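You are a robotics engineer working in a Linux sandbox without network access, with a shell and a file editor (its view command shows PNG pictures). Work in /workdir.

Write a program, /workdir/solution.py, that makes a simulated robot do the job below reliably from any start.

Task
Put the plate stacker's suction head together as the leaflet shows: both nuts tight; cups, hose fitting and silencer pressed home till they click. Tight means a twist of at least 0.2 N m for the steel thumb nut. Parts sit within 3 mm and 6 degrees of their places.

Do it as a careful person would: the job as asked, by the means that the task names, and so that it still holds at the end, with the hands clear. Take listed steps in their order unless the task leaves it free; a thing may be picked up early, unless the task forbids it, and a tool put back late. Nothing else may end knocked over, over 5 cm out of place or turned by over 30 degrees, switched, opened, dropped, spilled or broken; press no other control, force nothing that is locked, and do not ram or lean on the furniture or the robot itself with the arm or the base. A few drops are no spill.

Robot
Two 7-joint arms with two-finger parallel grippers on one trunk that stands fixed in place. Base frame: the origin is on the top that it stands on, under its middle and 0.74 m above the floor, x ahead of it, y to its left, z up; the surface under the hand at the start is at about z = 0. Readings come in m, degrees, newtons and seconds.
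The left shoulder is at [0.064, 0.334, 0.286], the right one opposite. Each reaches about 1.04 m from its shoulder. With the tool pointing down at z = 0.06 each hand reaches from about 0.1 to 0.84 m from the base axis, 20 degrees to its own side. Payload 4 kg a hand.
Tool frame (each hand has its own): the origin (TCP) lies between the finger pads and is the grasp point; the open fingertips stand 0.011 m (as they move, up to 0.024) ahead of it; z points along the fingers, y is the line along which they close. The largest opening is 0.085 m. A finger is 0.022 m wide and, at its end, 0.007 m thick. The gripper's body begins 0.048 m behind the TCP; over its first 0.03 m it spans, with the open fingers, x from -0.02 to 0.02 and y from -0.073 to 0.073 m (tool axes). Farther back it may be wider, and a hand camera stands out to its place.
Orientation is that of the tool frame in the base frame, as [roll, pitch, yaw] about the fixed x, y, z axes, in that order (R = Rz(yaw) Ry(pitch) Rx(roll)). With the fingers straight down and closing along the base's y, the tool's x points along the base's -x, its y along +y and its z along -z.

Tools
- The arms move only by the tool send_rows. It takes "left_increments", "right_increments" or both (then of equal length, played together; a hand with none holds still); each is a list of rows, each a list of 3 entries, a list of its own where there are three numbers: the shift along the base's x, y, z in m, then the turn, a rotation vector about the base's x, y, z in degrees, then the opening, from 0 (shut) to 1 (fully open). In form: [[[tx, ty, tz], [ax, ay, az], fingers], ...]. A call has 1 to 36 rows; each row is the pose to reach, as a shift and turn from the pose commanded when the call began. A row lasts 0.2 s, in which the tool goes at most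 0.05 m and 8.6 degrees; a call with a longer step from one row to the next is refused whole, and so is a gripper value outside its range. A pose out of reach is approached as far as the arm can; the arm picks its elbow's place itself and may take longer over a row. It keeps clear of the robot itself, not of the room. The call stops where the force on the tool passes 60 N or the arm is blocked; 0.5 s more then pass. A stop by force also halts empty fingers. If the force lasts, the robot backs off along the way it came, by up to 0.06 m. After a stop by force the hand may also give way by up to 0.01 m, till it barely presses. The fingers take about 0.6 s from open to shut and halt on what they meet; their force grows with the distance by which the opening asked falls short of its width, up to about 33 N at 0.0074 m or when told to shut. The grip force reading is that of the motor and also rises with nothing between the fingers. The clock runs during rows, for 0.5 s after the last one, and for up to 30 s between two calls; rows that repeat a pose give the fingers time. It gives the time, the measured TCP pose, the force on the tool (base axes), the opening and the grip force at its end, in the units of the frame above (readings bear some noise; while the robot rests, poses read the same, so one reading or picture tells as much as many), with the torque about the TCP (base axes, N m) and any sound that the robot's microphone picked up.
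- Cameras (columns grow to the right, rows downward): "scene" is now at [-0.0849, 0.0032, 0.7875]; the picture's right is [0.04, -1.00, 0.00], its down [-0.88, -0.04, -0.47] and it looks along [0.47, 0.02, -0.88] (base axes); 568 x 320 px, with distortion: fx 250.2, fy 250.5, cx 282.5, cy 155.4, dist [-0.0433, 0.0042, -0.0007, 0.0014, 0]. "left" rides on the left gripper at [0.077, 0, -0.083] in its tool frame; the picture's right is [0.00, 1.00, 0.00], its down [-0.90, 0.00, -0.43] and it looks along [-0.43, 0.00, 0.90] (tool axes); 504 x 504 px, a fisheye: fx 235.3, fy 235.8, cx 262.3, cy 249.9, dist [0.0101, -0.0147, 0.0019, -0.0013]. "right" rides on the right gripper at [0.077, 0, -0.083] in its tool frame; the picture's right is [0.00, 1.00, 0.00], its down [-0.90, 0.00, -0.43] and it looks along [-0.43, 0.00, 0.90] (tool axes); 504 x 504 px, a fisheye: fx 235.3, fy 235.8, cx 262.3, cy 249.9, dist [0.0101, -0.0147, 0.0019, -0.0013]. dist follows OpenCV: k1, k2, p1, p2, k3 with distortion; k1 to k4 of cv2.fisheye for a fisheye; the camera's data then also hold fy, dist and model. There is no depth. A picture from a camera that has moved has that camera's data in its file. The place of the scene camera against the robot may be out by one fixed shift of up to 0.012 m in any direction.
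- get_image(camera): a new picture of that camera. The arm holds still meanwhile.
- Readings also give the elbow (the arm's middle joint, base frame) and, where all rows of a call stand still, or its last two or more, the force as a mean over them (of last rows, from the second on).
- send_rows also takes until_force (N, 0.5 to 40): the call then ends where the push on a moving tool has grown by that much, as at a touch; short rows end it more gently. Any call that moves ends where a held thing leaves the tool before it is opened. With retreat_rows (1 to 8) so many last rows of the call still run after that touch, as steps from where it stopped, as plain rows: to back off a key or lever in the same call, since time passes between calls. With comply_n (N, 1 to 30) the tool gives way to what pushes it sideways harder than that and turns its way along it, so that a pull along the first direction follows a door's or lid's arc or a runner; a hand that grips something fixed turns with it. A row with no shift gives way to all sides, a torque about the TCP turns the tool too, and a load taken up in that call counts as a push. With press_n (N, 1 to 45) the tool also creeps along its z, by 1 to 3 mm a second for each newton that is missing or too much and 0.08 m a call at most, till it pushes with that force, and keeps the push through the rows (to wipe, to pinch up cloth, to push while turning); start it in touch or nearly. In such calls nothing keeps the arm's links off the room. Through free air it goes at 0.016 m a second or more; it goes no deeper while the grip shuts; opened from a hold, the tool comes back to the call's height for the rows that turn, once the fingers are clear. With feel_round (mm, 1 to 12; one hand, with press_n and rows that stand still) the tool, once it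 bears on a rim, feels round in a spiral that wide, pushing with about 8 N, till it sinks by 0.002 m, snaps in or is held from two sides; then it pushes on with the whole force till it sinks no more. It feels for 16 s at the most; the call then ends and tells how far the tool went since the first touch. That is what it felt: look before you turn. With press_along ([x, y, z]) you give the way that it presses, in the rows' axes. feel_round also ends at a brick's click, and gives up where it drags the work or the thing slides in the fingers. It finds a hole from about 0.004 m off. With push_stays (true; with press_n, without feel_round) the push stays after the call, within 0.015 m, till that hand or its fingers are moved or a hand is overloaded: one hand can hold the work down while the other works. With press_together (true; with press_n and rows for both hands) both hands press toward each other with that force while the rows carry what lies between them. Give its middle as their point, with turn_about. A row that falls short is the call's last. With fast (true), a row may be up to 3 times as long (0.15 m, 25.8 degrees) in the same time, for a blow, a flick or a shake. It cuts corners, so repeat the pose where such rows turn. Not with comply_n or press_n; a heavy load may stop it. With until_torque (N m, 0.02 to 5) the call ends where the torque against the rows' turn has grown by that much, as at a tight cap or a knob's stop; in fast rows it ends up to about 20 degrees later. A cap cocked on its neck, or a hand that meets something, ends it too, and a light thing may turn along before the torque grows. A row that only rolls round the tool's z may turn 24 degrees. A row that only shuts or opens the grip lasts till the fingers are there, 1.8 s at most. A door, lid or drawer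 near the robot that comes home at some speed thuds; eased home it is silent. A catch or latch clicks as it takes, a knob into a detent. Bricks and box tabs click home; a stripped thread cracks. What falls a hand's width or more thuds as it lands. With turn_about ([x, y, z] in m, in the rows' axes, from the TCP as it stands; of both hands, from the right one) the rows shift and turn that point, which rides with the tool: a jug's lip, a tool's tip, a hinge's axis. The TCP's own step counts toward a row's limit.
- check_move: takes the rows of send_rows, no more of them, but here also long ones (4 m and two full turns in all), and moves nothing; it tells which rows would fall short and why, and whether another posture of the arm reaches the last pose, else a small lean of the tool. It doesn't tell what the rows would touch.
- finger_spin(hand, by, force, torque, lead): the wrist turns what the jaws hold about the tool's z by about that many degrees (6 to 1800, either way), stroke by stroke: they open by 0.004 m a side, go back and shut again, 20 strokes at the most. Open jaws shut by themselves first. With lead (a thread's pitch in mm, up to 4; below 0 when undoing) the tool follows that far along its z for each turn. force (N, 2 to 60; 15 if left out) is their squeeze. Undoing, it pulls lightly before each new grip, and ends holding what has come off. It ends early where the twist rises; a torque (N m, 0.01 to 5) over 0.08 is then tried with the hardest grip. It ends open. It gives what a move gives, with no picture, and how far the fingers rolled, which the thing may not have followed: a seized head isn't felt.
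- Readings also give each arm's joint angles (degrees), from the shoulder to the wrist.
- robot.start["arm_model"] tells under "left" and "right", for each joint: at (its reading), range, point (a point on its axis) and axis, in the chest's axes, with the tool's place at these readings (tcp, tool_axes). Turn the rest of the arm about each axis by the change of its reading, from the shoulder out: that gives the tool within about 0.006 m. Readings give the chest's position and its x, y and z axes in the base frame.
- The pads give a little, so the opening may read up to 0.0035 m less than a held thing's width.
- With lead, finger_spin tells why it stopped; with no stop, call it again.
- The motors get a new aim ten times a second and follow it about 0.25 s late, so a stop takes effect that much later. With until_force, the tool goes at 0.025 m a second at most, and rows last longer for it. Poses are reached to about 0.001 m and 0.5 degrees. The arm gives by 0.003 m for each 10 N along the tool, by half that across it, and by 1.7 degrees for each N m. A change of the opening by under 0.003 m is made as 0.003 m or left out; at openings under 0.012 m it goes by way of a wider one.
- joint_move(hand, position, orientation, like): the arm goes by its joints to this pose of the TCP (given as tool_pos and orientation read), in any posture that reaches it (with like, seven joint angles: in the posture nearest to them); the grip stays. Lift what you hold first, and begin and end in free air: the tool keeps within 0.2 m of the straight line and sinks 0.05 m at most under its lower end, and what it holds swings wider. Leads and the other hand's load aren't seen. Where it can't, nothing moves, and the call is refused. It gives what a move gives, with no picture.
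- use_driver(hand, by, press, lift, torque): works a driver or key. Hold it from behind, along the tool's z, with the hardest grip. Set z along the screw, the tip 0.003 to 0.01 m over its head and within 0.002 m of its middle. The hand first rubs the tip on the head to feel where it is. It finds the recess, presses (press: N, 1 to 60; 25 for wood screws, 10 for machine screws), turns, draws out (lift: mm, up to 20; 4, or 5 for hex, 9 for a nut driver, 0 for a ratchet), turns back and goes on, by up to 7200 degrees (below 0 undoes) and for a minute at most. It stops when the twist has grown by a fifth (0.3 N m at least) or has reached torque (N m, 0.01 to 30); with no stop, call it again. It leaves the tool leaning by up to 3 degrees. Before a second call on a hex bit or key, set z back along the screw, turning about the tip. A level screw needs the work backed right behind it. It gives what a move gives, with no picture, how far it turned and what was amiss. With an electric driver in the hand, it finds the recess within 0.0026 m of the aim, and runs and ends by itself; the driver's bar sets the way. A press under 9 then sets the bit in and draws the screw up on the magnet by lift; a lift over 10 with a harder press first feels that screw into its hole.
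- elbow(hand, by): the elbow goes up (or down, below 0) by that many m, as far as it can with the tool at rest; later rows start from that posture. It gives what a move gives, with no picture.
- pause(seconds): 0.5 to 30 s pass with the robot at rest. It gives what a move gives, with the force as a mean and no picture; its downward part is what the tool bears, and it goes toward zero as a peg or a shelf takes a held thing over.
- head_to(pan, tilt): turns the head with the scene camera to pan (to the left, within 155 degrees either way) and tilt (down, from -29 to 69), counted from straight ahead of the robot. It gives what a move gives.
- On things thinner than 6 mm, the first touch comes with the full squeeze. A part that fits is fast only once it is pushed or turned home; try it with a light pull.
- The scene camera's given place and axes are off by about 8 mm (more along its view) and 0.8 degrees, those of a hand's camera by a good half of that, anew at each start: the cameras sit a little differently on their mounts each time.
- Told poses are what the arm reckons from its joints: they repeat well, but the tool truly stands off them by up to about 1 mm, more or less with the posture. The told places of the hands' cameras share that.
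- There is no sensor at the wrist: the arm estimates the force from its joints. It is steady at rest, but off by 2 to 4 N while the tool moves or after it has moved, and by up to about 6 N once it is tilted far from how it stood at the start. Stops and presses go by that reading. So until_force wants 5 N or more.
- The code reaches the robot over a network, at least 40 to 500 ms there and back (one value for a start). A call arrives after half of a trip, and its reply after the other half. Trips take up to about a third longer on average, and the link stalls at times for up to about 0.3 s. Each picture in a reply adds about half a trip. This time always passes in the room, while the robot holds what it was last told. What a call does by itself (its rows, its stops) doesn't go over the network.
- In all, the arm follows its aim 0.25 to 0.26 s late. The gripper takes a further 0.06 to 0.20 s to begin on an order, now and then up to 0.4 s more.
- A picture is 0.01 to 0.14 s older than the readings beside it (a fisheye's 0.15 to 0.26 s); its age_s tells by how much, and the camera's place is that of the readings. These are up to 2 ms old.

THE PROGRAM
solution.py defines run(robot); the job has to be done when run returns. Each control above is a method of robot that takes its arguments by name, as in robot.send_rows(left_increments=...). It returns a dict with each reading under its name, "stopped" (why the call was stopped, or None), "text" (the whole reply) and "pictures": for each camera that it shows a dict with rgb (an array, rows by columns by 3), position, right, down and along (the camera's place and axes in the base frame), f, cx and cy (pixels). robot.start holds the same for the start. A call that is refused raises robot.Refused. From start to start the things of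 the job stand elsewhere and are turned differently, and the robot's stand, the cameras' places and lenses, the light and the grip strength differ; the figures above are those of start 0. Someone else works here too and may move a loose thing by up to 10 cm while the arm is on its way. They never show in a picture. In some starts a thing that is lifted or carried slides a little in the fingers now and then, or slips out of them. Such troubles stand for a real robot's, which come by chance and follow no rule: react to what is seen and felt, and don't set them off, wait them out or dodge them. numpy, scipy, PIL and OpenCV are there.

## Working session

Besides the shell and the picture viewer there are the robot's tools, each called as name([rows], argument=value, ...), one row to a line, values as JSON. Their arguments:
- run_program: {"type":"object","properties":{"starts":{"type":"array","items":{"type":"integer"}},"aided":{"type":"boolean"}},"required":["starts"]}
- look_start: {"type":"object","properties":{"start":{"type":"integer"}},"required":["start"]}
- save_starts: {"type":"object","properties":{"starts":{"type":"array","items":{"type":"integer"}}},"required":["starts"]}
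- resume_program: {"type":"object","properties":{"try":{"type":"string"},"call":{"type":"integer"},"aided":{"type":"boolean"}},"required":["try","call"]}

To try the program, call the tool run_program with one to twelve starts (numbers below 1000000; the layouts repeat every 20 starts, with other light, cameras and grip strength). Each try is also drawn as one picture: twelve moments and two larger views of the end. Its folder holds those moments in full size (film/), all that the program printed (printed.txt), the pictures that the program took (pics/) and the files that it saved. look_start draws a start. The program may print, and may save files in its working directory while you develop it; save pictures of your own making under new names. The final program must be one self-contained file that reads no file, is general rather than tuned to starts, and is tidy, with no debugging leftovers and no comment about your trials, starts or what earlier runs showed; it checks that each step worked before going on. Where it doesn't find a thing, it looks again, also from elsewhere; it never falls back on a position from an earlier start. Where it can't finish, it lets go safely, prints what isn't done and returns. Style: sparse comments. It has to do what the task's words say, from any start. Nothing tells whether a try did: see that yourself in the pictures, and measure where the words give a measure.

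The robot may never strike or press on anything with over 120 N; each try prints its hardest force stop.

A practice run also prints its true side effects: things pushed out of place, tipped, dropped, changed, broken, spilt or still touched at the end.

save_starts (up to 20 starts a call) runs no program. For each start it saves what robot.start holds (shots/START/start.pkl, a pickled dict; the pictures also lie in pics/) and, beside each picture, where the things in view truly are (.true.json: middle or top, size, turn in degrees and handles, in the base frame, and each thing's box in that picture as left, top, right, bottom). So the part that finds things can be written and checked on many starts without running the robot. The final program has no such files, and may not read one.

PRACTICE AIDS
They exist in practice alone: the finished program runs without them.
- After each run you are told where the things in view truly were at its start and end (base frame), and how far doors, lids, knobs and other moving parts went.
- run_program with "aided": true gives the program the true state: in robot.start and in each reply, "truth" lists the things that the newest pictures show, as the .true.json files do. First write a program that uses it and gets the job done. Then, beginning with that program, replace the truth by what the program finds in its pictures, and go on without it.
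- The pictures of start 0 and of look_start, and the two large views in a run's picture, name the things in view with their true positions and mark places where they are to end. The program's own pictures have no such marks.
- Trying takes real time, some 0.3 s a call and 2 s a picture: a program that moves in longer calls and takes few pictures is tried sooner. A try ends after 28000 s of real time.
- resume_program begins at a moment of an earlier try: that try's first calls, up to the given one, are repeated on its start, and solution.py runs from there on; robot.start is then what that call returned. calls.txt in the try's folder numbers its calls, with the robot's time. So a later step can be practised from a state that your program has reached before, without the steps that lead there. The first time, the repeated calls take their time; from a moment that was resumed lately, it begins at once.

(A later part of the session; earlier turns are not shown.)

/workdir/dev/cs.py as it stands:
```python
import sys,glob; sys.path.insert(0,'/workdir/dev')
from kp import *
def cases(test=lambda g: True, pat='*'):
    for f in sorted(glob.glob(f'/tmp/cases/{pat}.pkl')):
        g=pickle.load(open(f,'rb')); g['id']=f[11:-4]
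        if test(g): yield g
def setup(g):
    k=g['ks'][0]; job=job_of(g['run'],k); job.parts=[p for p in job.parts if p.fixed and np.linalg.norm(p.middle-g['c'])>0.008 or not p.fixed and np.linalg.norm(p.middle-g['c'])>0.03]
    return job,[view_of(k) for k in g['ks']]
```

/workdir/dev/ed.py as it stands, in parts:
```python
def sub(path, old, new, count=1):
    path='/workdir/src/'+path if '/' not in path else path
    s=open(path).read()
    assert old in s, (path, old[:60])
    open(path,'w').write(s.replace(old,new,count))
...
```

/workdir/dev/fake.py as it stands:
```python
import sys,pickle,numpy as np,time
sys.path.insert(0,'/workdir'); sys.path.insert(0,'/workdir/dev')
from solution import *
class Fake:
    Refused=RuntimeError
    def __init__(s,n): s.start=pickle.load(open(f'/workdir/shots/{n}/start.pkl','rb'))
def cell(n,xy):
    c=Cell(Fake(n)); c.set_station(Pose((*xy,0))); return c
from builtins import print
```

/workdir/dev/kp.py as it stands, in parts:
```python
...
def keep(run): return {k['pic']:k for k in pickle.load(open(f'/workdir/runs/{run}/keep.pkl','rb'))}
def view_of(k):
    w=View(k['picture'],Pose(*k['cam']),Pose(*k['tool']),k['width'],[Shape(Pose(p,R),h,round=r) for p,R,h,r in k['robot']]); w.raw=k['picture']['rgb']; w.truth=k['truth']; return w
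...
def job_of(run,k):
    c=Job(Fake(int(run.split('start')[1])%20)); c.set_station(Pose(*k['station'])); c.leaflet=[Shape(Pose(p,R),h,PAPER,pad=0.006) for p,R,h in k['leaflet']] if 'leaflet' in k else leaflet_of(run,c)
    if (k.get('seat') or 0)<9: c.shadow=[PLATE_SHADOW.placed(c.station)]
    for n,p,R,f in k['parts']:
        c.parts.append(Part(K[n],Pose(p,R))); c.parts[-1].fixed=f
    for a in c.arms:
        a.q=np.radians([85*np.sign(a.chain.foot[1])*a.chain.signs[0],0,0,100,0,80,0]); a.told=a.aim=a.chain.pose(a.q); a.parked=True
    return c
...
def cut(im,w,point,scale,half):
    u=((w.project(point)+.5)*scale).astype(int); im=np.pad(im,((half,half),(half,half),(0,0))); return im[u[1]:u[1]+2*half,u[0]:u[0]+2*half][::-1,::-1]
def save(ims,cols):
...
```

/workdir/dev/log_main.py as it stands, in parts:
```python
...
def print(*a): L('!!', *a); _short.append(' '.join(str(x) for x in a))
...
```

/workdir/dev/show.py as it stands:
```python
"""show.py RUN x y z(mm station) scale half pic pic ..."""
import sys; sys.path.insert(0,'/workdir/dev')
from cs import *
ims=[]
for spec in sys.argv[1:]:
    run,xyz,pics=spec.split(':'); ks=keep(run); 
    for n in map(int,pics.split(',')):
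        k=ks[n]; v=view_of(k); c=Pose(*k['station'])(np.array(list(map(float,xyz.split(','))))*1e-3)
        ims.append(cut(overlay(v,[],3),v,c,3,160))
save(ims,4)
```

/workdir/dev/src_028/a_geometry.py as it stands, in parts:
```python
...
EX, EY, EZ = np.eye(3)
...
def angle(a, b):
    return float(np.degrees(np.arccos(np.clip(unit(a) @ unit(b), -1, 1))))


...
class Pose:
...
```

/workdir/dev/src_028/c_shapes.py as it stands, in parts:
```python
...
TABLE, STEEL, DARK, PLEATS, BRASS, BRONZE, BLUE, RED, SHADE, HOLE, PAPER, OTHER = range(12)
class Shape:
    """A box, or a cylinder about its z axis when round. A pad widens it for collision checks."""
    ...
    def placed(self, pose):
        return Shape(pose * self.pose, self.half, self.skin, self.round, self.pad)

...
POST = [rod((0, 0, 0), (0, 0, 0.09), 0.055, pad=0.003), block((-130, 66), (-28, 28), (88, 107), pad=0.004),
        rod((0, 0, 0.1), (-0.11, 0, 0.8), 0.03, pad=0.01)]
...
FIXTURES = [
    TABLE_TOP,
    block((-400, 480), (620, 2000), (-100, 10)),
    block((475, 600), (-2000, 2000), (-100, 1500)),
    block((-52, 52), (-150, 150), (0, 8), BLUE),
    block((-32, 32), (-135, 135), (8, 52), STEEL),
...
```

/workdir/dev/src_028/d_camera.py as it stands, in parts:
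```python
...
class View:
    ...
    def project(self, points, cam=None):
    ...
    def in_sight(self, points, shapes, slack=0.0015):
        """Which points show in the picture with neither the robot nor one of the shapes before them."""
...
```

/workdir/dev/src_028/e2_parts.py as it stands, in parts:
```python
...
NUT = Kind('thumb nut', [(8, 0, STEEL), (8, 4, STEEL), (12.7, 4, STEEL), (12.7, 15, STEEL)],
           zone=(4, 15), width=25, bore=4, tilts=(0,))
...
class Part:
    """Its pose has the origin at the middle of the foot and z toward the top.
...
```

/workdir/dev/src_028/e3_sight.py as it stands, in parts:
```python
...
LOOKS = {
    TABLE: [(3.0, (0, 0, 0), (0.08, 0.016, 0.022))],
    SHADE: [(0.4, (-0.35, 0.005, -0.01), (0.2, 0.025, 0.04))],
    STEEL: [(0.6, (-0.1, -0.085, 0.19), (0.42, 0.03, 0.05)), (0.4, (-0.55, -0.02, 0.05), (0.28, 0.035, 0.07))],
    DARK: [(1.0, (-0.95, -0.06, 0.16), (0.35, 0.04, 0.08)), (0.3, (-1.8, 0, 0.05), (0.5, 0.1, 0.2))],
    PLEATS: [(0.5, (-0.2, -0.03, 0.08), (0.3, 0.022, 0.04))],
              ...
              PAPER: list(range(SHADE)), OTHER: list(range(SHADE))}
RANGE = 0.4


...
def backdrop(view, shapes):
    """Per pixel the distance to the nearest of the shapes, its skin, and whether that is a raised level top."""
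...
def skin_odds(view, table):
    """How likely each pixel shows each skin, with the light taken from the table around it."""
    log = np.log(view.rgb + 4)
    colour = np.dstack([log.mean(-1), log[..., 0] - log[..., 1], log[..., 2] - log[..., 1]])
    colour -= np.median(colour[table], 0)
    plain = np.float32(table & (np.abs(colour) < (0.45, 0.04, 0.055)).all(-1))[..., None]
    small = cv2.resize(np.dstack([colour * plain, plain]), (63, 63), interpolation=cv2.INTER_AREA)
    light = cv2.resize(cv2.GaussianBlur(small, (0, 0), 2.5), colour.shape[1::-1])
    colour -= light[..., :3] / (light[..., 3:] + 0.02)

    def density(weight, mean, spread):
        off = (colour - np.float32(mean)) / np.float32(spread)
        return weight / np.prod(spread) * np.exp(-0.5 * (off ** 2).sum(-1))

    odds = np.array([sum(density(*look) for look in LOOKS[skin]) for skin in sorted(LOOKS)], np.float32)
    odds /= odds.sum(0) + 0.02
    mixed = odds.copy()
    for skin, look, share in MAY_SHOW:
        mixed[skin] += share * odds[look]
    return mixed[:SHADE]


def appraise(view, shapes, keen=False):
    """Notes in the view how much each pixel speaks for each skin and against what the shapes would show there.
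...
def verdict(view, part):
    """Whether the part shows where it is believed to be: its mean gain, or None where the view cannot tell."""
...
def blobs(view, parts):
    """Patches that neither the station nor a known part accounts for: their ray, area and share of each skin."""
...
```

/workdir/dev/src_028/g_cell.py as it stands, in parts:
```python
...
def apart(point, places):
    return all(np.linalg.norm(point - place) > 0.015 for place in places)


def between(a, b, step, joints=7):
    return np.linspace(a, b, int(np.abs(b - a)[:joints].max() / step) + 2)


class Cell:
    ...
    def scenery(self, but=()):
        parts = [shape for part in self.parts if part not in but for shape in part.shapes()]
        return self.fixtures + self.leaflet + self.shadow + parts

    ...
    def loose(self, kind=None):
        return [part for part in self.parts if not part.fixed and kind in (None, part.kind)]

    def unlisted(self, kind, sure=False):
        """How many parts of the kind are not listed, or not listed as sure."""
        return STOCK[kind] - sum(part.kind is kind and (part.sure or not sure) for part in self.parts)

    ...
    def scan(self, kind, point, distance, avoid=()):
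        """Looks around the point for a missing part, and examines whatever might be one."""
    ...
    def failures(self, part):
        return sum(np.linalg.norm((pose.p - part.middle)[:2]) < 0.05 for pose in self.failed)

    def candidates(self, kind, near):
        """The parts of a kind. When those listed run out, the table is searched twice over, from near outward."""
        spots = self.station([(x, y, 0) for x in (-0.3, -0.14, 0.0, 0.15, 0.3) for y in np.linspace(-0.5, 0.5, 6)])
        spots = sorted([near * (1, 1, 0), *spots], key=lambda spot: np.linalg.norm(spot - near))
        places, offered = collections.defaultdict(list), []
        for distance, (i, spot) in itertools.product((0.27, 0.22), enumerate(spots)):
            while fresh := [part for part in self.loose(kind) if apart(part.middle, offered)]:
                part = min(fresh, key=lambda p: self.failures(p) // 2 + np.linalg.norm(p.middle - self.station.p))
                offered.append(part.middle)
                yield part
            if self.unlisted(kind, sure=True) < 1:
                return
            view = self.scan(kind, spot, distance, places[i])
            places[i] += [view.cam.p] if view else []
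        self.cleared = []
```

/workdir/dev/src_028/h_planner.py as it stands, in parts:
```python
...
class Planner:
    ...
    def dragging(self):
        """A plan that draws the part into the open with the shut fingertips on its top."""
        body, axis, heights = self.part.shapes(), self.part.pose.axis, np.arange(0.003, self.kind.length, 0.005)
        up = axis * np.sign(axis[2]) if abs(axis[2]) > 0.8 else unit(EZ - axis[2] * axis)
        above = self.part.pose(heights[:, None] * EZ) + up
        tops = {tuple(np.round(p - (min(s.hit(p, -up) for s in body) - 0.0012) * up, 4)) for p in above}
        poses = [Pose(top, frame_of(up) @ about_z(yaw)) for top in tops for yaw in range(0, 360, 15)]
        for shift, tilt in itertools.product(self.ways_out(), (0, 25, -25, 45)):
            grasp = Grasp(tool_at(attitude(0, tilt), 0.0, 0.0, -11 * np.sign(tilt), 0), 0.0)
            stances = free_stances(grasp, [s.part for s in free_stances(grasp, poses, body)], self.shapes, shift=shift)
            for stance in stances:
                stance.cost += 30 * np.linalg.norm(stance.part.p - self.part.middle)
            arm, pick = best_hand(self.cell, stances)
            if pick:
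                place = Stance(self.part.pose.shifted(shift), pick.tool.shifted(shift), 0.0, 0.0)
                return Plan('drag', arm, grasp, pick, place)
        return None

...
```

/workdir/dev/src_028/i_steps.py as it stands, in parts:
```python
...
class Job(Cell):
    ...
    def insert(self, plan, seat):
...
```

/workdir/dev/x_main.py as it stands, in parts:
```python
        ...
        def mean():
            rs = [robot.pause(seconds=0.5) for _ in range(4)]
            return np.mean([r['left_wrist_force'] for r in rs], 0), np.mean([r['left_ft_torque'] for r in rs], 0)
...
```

View /tmp/m.png

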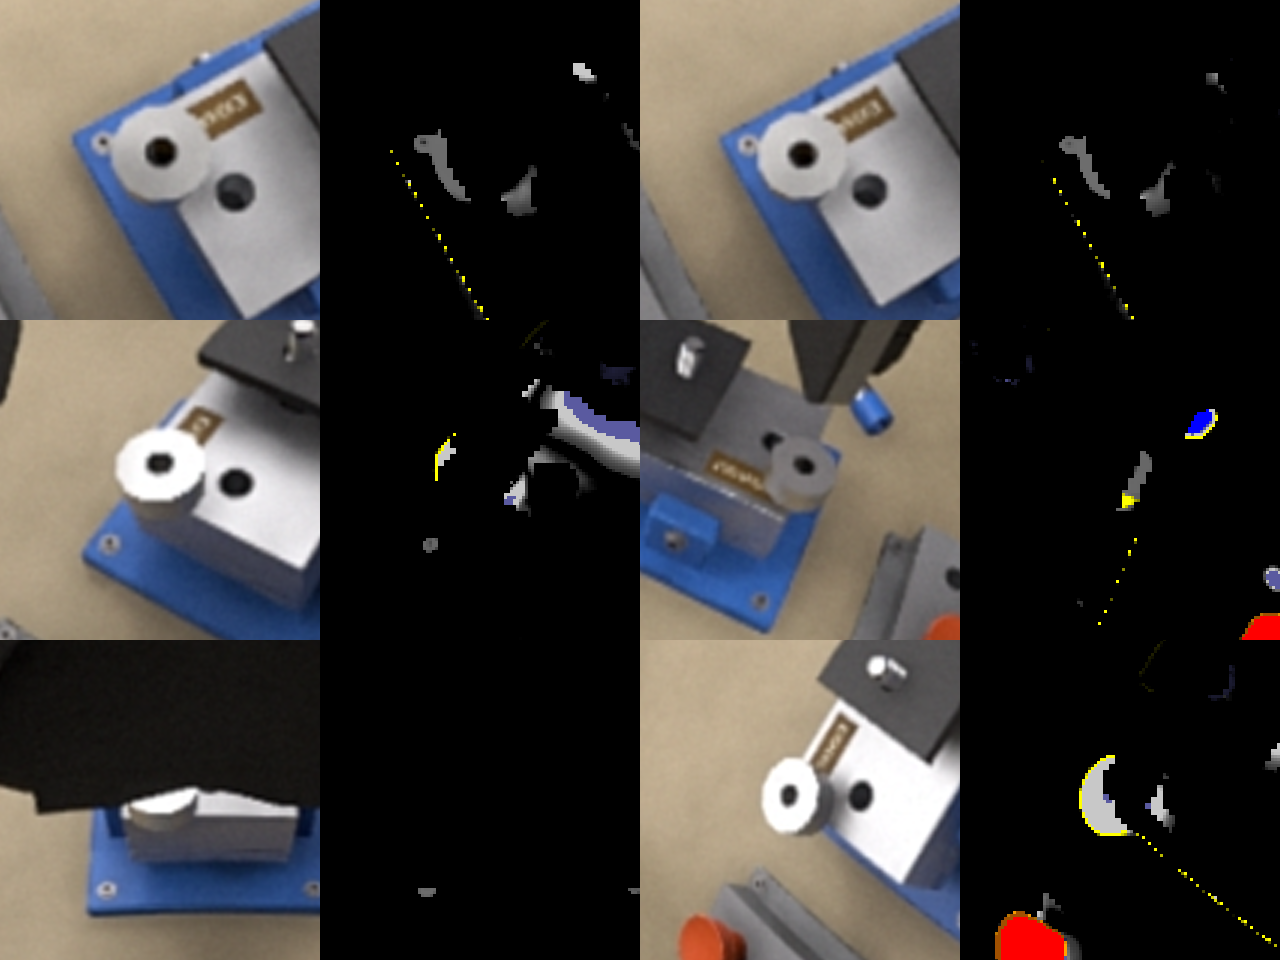

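```bash
cd /workdir; sed -i 's/u=((w.project(point)+.5)\*scale).astype(int); im=np.pad/u=np.clip(((w.project(point)+.5)*scale).astype(int),0,len(im)-1); im=np.pad/' dev/kp.py; python dev/show.py 028_start705:5,23,84:152,154,155,160 028_start716:233,-21,12:118,119,120,121 028_start707:-131,-348,8:109,113,119,125
```

```text
(no output)
```

View /tmp/m.png

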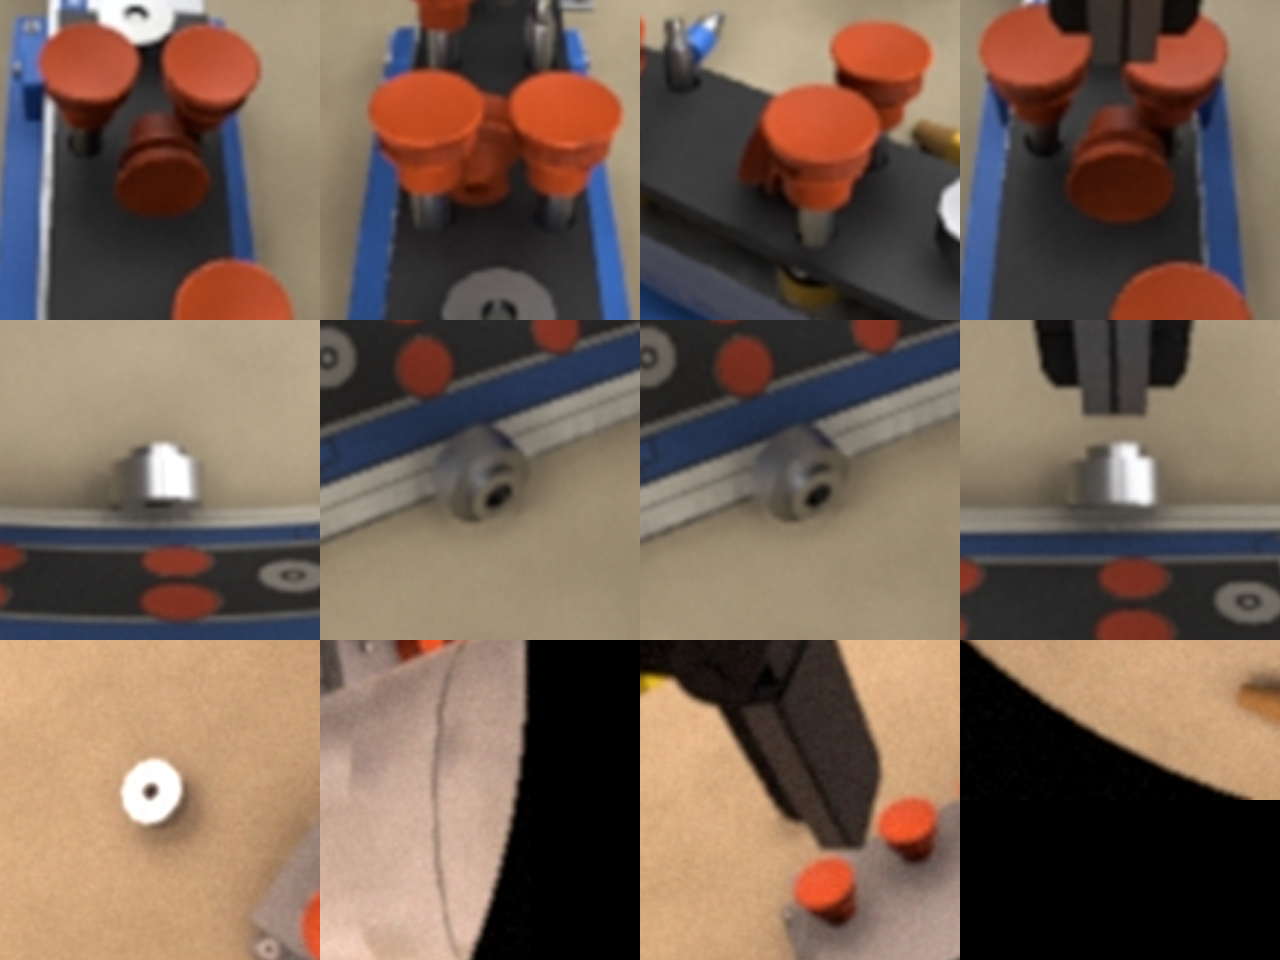

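```bash
cd /workdir; cat > dev/t_sat.py <<'EOF'
import sys; sys.path.insert(0,'/workdir/dev')
from cs import *
run='028_start707'; ks=keep(run)
for n in range(1,130):
    if n not in ks or not ks[n]['station'] or n<10: continue
    k=ks[n]; v=view_of(k); c=np.array([0.059,-0.588,0.015])
    if not v.in_sight(c[None],[])[0] or np.linalg.norm(c-v.cam.p)>0.4: continue
    job=job_of(run,k); appraise(v,job.scenery(job.loose()))
    u=v.project(c+0.008*EX).astype(int)
    print(n,round(np.linalg.norm(c-v.cam.p),2),v.raw[u[1],u[0]],np.median(v.raw[v.table>0.5],0),np.round(np.float32(v.gain[:,u[1],u[0]]),1),verdict(v,Part(NUT,Pose((0.059,-0.588,0)))),[(np.round(a*1e4,1),np.round(s,1)) for r,a,s in blobs(v,job.loose()) if angle(r,c-v.cam.p)<3])
EOF
python dev/t_sat.py
```

```text
95 0.39 [103  88  79] [144. 118.  90.] [ 0.   2.9  2.2  2.1 -0.  -0.  -0.  -0. ] 2.1899893283843994 []
96 0.23 [255 253 244] [185. 146. 108.] [0.  0.8 0.3 0.3 0.  0.  1.7 0. ] 2.0985920429229736 [(np.float64(7.7), array([0. , 0.5, 0. , 0.1, 0. , 0. , 0.4, 0. ]))]
97 0.27 [195 163 146] [192. 153. 114.] [ 0.   3.   1.9  2.2  0.  -0.   0.  -0. ] 2.5935914516448975 [(np.float64(4.0), array([0. , 0.7, 0. , 0.3, 0. , 0. , 0. , 0. ]))]
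98 0.17 [162 142 135] [181. 143. 105.] [0.  3.  2.  1.9 0.  0.  0.  0. ] 2.8840491771698 [(np.float64(6.7), array([0. , 0.8, 0.1, 0.1, 0. , 0. , 0. , 0. ]))]
103 0.29 [125 102  93] [203. 161. 120.] [-3.   0.  -0.7 -1.1 -3.  -3.  -3.  -3. ] None []
109 0.3 [255 255 252] [201. 160. 120.] [0.  0.7 0.3 0.2 0.  0.  2.2 0. ] 1.9067928791046143 [(np.float64(7.4), array([0. , 0.4, 0. , 0.1, 0. , 0. , 0.5, 0. ]))]
110 0.25 [172 145 127] [199. 158. 117.] [ 0.  3.  2.  2.  0.  0.  0. -0.] 2.7725791931152344 []
111 0.15 [171 153 146] [195. 154. 115.] [0.  3.  2.  1.9 0.  0.  0.  0. ] 2.9984958171844482 []
112 0.15 [156 139 134] [177. 140. 104.] [0.  3.  2.  1.9 0.  0.  0.  0. ] 2.9977474212646484 []
115 0.27 [136 115 106] [191. 151. 112.] [0.  3.  2.1 1.9 0.  0.  0.  0. ] 2.7648401260375977 []
116 0.28 [195 167 144] [195. 155. 115.] [ 0.   3.   1.9  2.   0.  -0.   0.  -0. ] 2.6541860103607178 []
117 0.36 [166 138 120] [193. 152. 113.] [ 0.   2.7  1.5  2.7 -0.  -0.  -0.  -0. ] 1.746484398841858 []
118 0.31 [225 191 159] [186. 147. 109.] [ 0.   2.6  1.   2.9 -0.  -0.  -0.  -0. ] 1.4236804246902466 []
124 0.3 [143 122 113] [192. 152. 112.] [0.  3.  2.  1.9 0.  0.  0.  0. ] 2.7338497638702393 []
```

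```bash
cd /workdir; cat > /tmp/e.py <<'EOF'
import sys; sys.path.insert(0,'/workdir/dev')
from ed import *
between('e3_sight.py',"    def density(weight, mean, spread):","    odds /= odds.sum(0)",'''    clipped = view.rgb > 248
    may_rise = np.dstack([clipped.any(-1), clipped[..., 0], clipped[..., 2]])
    may_fall = clipped[..., 1:2] & (False, True, True)

    def density(skin, weight, mean, spread):
        off = (colour - np.float32(mean)) / np.float32(spread)
        if skin in SHINY:
            off[np.where(off < 0, may_rise, may_fall)] = 0
        return weight / np.prod(spread) * np.exp(-0.5 * (off ** 2).sum(-1))

    odds = np.array([sum(density(skin, *look) for look in LOOKS[skin]) for skin in sorted(LOOKS)], np.float32)
''')
sub('e3_sight.py',"RANGE = 0.4\n","SHINY = (STEEL, BRASS)\nRANGE = 0.4\n")
sub('e3_sight.py','''    """How likely each pixel shows each skin, with the light taken from the table around it."""''','''    """How likely each pixel shows each skin, with the light taken from the table around it.

    Where a glint clips a channel, the colour read is only a bound on the true one.
    """''')
between('g_cell.py',"        for distance, (i, spot) in itertools.product((0.27, 0.22)",None,'''        for distance in (0.27, 0.22):
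            for i, spot in enumerate(spots):
                while fresh := [part for part in self.loose(kind) if apart(part.middle, offered)]:
                    part = min(fresh, key=lambda p: self.failures(p) // 2 + np.linalg.norm(p.middle - self.station.p))
                    offered.append(part.middle)
                    yield part
                if self.unlisted(kind, sure=True) < 1:
                    return
                view = self.scan(kind, spot, distance, places[i])
                places[i] += [view.cam.p] if view else []
            self.parts = [part for part in self.parts if part.sure or part.kind is kind]
        self.cleared = []
''')
sub('h_planner.py',"-11 * np.sign(tilt)","11 * np.sign(tilt)")
EOF
python /tmp/e.py; ./build.sh; python dev/t_sat.py; cat dev/t_drag.py; grep -h "plan.*drag" runs/02[2-8]*/log.txt | awk '{print $4,$5}' | sort | uniq -c
```

```text
95 0.39 [103  88  79] [144. 118.  90.] [ 0.   2.9  2.2  2.1 -0.  -0.  -0.  -0. ] 2.1899893283843994 []
96 0.23 [255 253 244] [185. 146. 108.] [0.  3.  1.9 1.9 0.4 0.1 0.  0. ] 2.9892518520355225 [(np.float64(7.7), array([0. , 0.9, 0. , 0.1, 0. , 0. , 0. , 0. ]))]
97 0.27 [195 163 146] [192. 153. 114.] [ 0.   3.   1.9  2.2  0.  -0.   0.  -0. ] 2.5935914516448975 [(np.float64(4.0), array([0. , 0.7, 0. , 0.3, 0. , 0. , 0. , 0. ]))]
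98 0.17 [162 142 135] [181. 143. 105.] [0.  3.  2.  1.9 0.  0.  0.  0. ] 2.8840491771698 [(np.float64(6.7), array([0. , 0.8, 0.1, 0.1, 0. , 0. , 0. , 0. ]))]
103 0.29 [125 102  93] [203. 161. 120.] [-3.   0.  -0.7 -1.1 -3.  -3.  -3.  -3. ] None []
109 0.3 [255 255 252] [201. 160. 120.] [0.  3.  1.9 1.9 0.4 0.1 0.  0. ] 2.895618438720703 [(np.float64(7.4), array([0. , 0.9, 0. , 0.1, 0. , 0. , 0. , 0. ]))]
110 0.25 [172 145 127] [199. 158. 117.] [ 0.  3.  2.  2.  0.  0.  0. -0.] 2.7725791931152344 []
111 0.15 [171 153 146] [195. 154. 115.] [0.  3.  2.  1.9 0.  0.  0.  0. ] 2.9984958171844482 []
112 0.15 [156 139 134] [177. 140. 104.] [0.  3.  2.  1.9 0.  0.  0.  0. ] 2.9977474212646484 []
115 0.27 [136 115 106] [191. 151. 112.] [0.  3.  2.1 1.9 0.  0.  0.  0. ] 2.7648401260375977 []
116 0.28 [195 167 144] [195. 155. 115.] [ 0.   3.   1.9  2.   0.  -0.   0.  -0. ] 2.6541860103607178 []
117 0.36 [166 138 120] [193. 152. 113.] [ 0.   2.7  1.5  2.7 -0.  -0.  -0.  -0. ] 1.746484398841858 []
118 0.31 [225 191 159] [186. 147. 109.] [ 0.   2.6  1.   2.9 -0.  -0.  -0.  -0. ] 1.4238853454589844 []
124 0.3 [143 122 113] [192. 152. 112.] [0.  3.  2.  1.9 0.  0.  0.  0. ] 2.7338497638702393 []
import sys,time; sys.path.insert(0,'/workdir/dev')
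from cs import *
rng=np.random.default_rng(int(sys.argv[1])); G=[g for g in cases(lambda g: True,'025_00[0-9]')][:1]+[g for g in cases(lambda g: True,'025_019')]+[g for g in cases(lambda g: True,'025_025')]
out=collections.Counter()
for it in range(int(sys.argv[2])):
    g=G[it%3]; job,_=setup(g); kind=rng.choice(list(STOCK)); rests=kind.rests()
    job.parts=[p for p in job.parts if p.kind is not PLATE]; job.shadow=[]
    shapes=[s for s in job.scenery() if s.skin!=TABLE]
    while True:
        rest=rests[rng.integers(len(rests)) if rng.random()<.7 or kind is PLATE else rng.integers(2)]
        if kind in (STEM,FITTING,SILENCER) and abs(rest.axis[2])>.9: continue
        part=Part(kind,rest.shifted(job.station((rng.uniform(-.15,.25),rng.uniform(-.42,.42),0))),True); gap=clearance(shapes,part.surface(0.004)[None])[0]
        if -0.0001<gap<0.004: break
    job.parts.append(part); seat=next(s for s in SEATS if s.kind is kind); job.parts=[p for p in job.parts if not(p.fixed and SEATS.index(seat)<=9 and p.kind in list(STOCK)[list(STOCK).index(kind):])]
    t=time.time(); pl=Planner(job,part).best(seat); t=time.time()-t; txt=''
    if pl and pl.aim=='drag':
        part.pose=pl.place.part; p2=Planner(job,part).best(seat); txt=f'{np.round((pl.place.tool.p-pl.pick.tool.p)*1e3)} then {p2 and p2.aim}'
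    out[(pl and pl.aim, txt.split('then')[-1])]+=1
    if not pl or pl.aim=='drag': print(kind.name,np.round(job.station.local(pl.pick.part.p if pl else part.middle)*1e3),np.round(part.pose.axis,1),pl and pl.aim,txt,round(t),'s',flush=True)
print(out)
     70 tilt 0
     10 tilt 25
```

```bash
cd /workdir; cat > dev/t_clip.py <<'EOF'
import sys,glob; sys.path.insert(0,'/workdir/dev')
from cs import *
for f in sorted(glob.glob('/workdir/runs/02[3568]*/keep.pkl')):
    run=f.split('/')[-2]; ks=keep(run); out=[]
    for n in list(ks)[8::5]:
        k=ks[n]; v=view_of(k); st=Pose(*k['station']); fx=POST+[s.placed(st) for s in FIXTURES]+[Shape(Pose(p,R),h,PAPER) for p,R,h in k.get('leaflet',[])]
        d,skin,_=backdrop(v,fx); t=(skin==TABLE)&(d<0.4)
        if t.sum()>1000: out.append(np.r_[(v.rgb[t]>248).mean(0),np.median(v.rgb[t],0)])
    out=np.array(out).max(0)
    if out[:3].max()>0.003: print(run,np.round(out,3).tolist(),flush=True)
EOF
timeout 550 python dev/t_clip.py
```

```text
023_start200 [0.009, 0.009, 0.009, 186.7, 168.484, 143.003]
023_start207 [0.04, 0.004, 0.003, 222.412, 185.109, 144.121]
023_start214 [0.004, 0.003, 0.003, 189.816, 166.993, 135.89]
023_start217 [0.006, 0.0, 0.0, 194.444, 169.51, 131.165]
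023_start218 [0.004, 0.001, 0.001, 203.32, 188.538, 158.494]
023_start219 [0.009, 0.009, 0.008, 173.485, 153.823, 120.94]
025_start401 [0.032, 0.001, 0.0, 212.331, 176.834, 130.833]
025_start404 [0.006, 0.006, 0.005, 213.247, 188.0, 152.567]
025_start408 [0.004, 0.0, 0.0, 213.978, 184.429, 151.748]
025_start413 [0.004, 0.0, 0.0, 214.266, 196.035, 166.642]
026_start500 [0.004, 0.003, 0.003, 206.954, 190.471, 154.489]
026_start502 [0.03, 0.007, 0.005, 219.113, 193.53, 151.492]
026_start503 [0.004, 0.001, 0.0, 199.047, 172.682, 132.893]
026_start504 [0.005, 0.002, 0.0, 166.518, 148.033, 126.639]
026_start506 [0.007, 0.006, 0.006, 178.336, 158.677, 127.762]
026_start508 [0.005, 0.005, 0.005, 187.539, 166.413, 138.832]
026_start510 [0.004, 0.002, 0.002, 181.143, 165.803, 133.945]
026_start512 [0.003, 0.001, 0.001, 180.673, 158.432, 132.546]
026_start514 [0.002, 0.004, 0.004, 182.227, 158.125, 125.344]
028_start700 [0.005, 0.005, 0.005, 193.716, 169.587, 135.673]
028_start707 [0.034, 0.005, 0.004, 218.987, 174.12, 129.342]
028_start711 [0.635, 0.247, 0.009, 253.944, 233.731, 192.377]
028_start712 [0.004, 0.002, 0.001, 181.87, 160.605, 135.584]
028_start713 [0.004, 0.002, 0.001, 187.76, 169.389, 137.245]
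028_start718 [0.007, 0.007, 0.006, 191.326, 173.672, 146.841]
```

```bash
cd /workdir && ls dev src && wc -l src/*.py solution.py
```

```text
dev:
audit.py
base.py
brief.py
cases.py
cases2.py
colours.py
cs.py
drop_main.py
ed.py
fake.py
fit1.py
fit2.py
fit3.py
fit4.py
geo.py
he0_left.npy
he0_right.npy
ins.py
kp.py
log_main.py
mont.py
par.sh
phys2_main.py
phys3_main.py
phys_main.py
plane.py
plate_main.py
sec.py
show.py
side.py
simple.py
solution_027.py
src_018
src_020
src_021
src_022
src_023
src_024
src_025
src_026
src_027
src_028
survey_main.py
sv.py
t_516.py
t_clip.py
t_cup.py
t_det.py
t_drag.py
t_drop.py
t_drop2.py
t_ex.py
t_ex2.py
t_ex3.py
t_ex4.py
t_ex5.py
t_ex6.py
t_f.py
t_flow.py
t_g.py
t_hand.py
t_id.py
t_id2.py
t_lab.py
t_leaf.py
t_leaf2.py
t_map.py
t_nut.py
t_ph.py
t_ph2.py
t_ph3.py
t_ph4.py
t_pl.py
t_pl2.py
t_plan.py
t_plan2.py
t_rack.py
t_rough.py
t_sat.py
t_way.py
t_way2.py
t_way3.py
x_main.py

src:
a_geometry.py
b_kinematics.py
c_shapes.py
d_camera.py
e1_station.py
e2_parts.py
e3_sight.py
f_arm.py
g_cell.py
h_planner.py
i_steps.py
    88 src/a_geometry.py
    82 src/b_kinematics.py
   164 src/c_shapes.py
   153 src/d_camera.py
    87 src/e1_station.py
   210 src/e2_parts.py
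   405 src/e3_sight.py
    99 src/f_arm.py
   340 src/g_cell.py
   203 src/h_planner.py
   326 src/i_steps.py
  2157 solution.py
  4314 total
```

```bash
cd /workdir && diff -r dev/src_028 src; cat dev/t_clip.py dev/t_sat.py dev/kp.py dev/cs.py
```

```text
diff -r dev/src_028/e3_sight.py src/e3_sight.py
22a23
> SHINY = (STEEL, BRASS)
65c66,69
<     """How likely each pixel shows each skin, with the light taken from the table around it."""
---
>     """How likely each pixel shows each skin, with the light taken from the table around it.
> 
>     Where a glint clips a channel, the colour read is only a bound on the true one.
>     """
74c78,82
<     def density(weight, mean, spread):
---
>     clipped = view.rgb > 248
>     may_rise = np.dstack([clipped.any(-1), clipped[..., 0], clipped[..., 2]])
>     may_fall = clipped[..., 1:2] & (False, True, True)
> 
>     def density(skin, weight, mean, spread):
75a84,85
>         if skin in SHINY:
>             off[np.where(off < 0, may_rise, may_fall)] = 0
78c88
<     odds = np.array([sum(density(*look) for look in LOOKS[skin]) for skin in sorted(LOOKS)], np.float32)
---
>     odds = np.array([sum(density(skin, *look) for look in LOOKS[skin]) for skin in sorted(LOOKS)], np.float32)
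diff -r dev/src_028/g_cell.py src/g_cell.py
329,337c329,339
<         for distance, (i, spot) in itertools.product((0.27, 0.22), enumerate(spots)):
<             while fresh := [part for part in self.loose(kind) if apart(part.middle, offered)]:
<                 part = min(fresh, key=lambda p: self.failures(p) // 2 + np.linalg.norm(p.middle - self.station.p))
<                 offered.append(part.middle)
<                 yield part
<             if self.unlisted(kind, sure=True) < 1:
<                 return
<             view = self.scan(kind, spot, distance, places[i])
<             places[i] += [view.cam.p] if view else []
---
>         for distance in (0.27, 0.22):
>             for i, spot in enumerate(spots):
>                 while fresh := [part for part in self.loose(kind) if apart(part.middle, offered)]:
>                     part = min(fresh, key=lambda p: self.failures(p) // 2 + np.linalg.norm(p.middle - self.station.p))
>                     offered.append(part.middle)
>                     yield part
>                 if self.unlisted(kind, sure=True) < 1:
>                     return
>                 view = self.scan(kind, spot, distance, places[i])
>                 places[i] += [view.cam.p] if view else []
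>             self.parts = [part for part in self.parts if part.sure or part.kind is kind]
diff -r dev/src_028/h_planner.py src/h_planner.py
188c188
<             grasp = Grasp(tool_at(attitude(0, tilt), 0.0, 0.0, -11 * np.sign(tilt), 0), 0.0)
---
>             grasp = Grasp(tool_at(attitude(0, tilt), 0.0, 0.0, 11 * np.sign(tilt), 0), 0.0)
import sys,glob; sys.path.insert(0,'/workdir/dev')
from cs import *
for f in sorted(glob.glob('/workdir/runs/02[3568]*/keep.pkl')):
    run=f.split('/')[-2]; ks=keep(run); out=[]
    for n in list(ks)[8::5]:
        k=ks[n]; v=view_of(k); st=Pose(*k['station']); fx=POST+[s.placed(st) for s in FIXTURES]+[Shape(Pose(p,R),h,PAPER) for p,R,h in k.get('leaflet',[])]
        d,skin,_=backdrop(v,fx); t=(skin==TABLE)&(d<0.4)
        if t.sum()>1000: out.append(np.r_[(v.rgb[t]>248).mean(0),np.median(v.rgb[t],0)])
    out=np.array(out).max(0)
    if out[:3].max()>0.003: print(run,np.round(out,3).tolist(),flush=True)
import sys; sys.path.insert(0,'/workdir/dev')
from cs import *
run='028_start707'; ks=keep(run)
for n in range(1,130):
    if n not in ks or not ks[n]['station'] or n<10: continue
    k=ks[n]; v=view_of(k); c=np.array([0.059,-0.588,0.015])
    if not v.in_sight(c[None],[])[0] or np.linalg.norm(c-v.cam.p)>0.4: continue
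    job=job_of(run,k); appraise(v,job.scenery(job.loose()))
    u=v.project(c+0.008*EX).astype(int)
    print(n,round(np.linalg.norm(c-v.cam.p),2),v.raw[u[1],u[0]],np.median(v.raw[v.table>0.5],0),np.round(np.float32(v.gain[:,u[1],u[0]]),1),verdict(v,Part(NUT,Pose((0.059,-0.588,0)))),[(np.round(a*1e4,1),np.round(s,1)) for r,a,s in blobs(v,job.loose()) if angle(r,c-v.cam.p)<3])
import sys; sys.path.insert(0,'/workdir/dev')
from fake import *
K={k.name:k for k in (FILTER,BUSH,STEM,NUT,CUP,FITTING,SILENCER,PLATE)}
def keep(run): return {k['pic']:k for k in pickle.load(open(f'/workdir/runs/{run}/keep.pkl','rb'))}
def view_of(k):
    w=View(k['picture'],Pose(*k['cam']),Pose(*k['tool']),k['width'],[Shape(Pose(p,R),h,round=r) for p,R,h,r in k['robot']]); w.raw=k['picture']['rgb']; w.truth=k['truth']; return w
def leaflet_of(run,c):
    import os
    f=f'/tmp/cases/leaflet_{run}.p'
    if not os.path.exists(f):
        ks=keep(run); lf=find_leaflet([appraise(view_of(ks[n]),c.fixtures) for n in [n for n in sorted(ks) if n>=10 and not ks[n]['held']][:30]],c.station); pickle.dump((lf.p,lf.R),open(f,'wb'))
    return leaflet_shapes(Pose(*pickle.load(open(f,'rb'))))
def job_of(run,k):
    c=Job(Fake(int(run.split('start')[1])%20)); c.set_station(Pose(*k['station'])); c.leaflet=[Shape(Pose(p,R),h,PAPER,pad=0.006) for p,R,h in k['leaflet']] if 'leaflet' in k else leaflet_of(run,c)
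    if (k.get('seat') or 0)<9: c.shadow=[PLATE_SHADOW.placed(c.station)]
    for n,p,R,f in k['parts']:
        c.parts.append(Part(K[n],Pose(p,R))); c.parts[-1].fixed=f
    for a in c.arms:
        a.q=np.radians([85*np.sign(a.chain.foot[1])*a.chain.signs[0],0,0,100,0,80,0]); a.told=a.aim=a.chain.pose(a.q); a.parked=True
    return c
def overlay(w,parts,scale=1,colour=(0,255,0),im=None,shapes=()):
    im=cv2.resize(np.ascontiguousarray(w.raw),None,fx=scale,fy=scale,interpolation=cv2.INTER_CUBIC) if im is None else im
    for p in parts:
        pts,_=part_edges(w,p.kind,p.pose,shapes)
        for u in w.project(p.pose(pts)): cv2.circle(im,tuple(int(a) for a in (u+.5)*scale),1,colour,-1)
    return im
def cut(im,w,point,scale,half):
    u=np.clip(((w.project(point)+.5)*scale).astype(int),0,len(im)-1); im=np.pad(im,((half,half),(half,half),(0,0))); return im[u[1]:u[1]+2*half,u[0]:u[0]+2*half][::-1,::-1]
def save(ims,cols):
    from PIL import Image
    ims=list(ims); ims+=[ims[0]*0]*(-len(ims)%cols)
    Image.fromarray(np.vstack([np.hstack(ims[i:i+cols]) for i in range(0,len(ims),cols)])).save('/tmp/m.png')
import sys,glob; sys.path.insert(0,'/workdir/dev')
from kp import *
def cases(test=lambda g: True, pat='*'):
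    for f in sorted(glob.glob(f'/tmp/cases/{pat}.pkl')):
        g=pickle.load(open(f,'rb')); g['id']=f[11:-4]
        if test(g): yield g
def setup(g):
    k=g['ks'][0]; job=job_of(g['run'],k); job.parts=[p for p in job.parts if p.fixed and np.linalg.norm(p.middle-g['c'])>0.008 or not p.fixed and np.linalg.norm(p.middle-g['c'])>0.03]
    return job,[view_of(k) for k in g['ks']]
```

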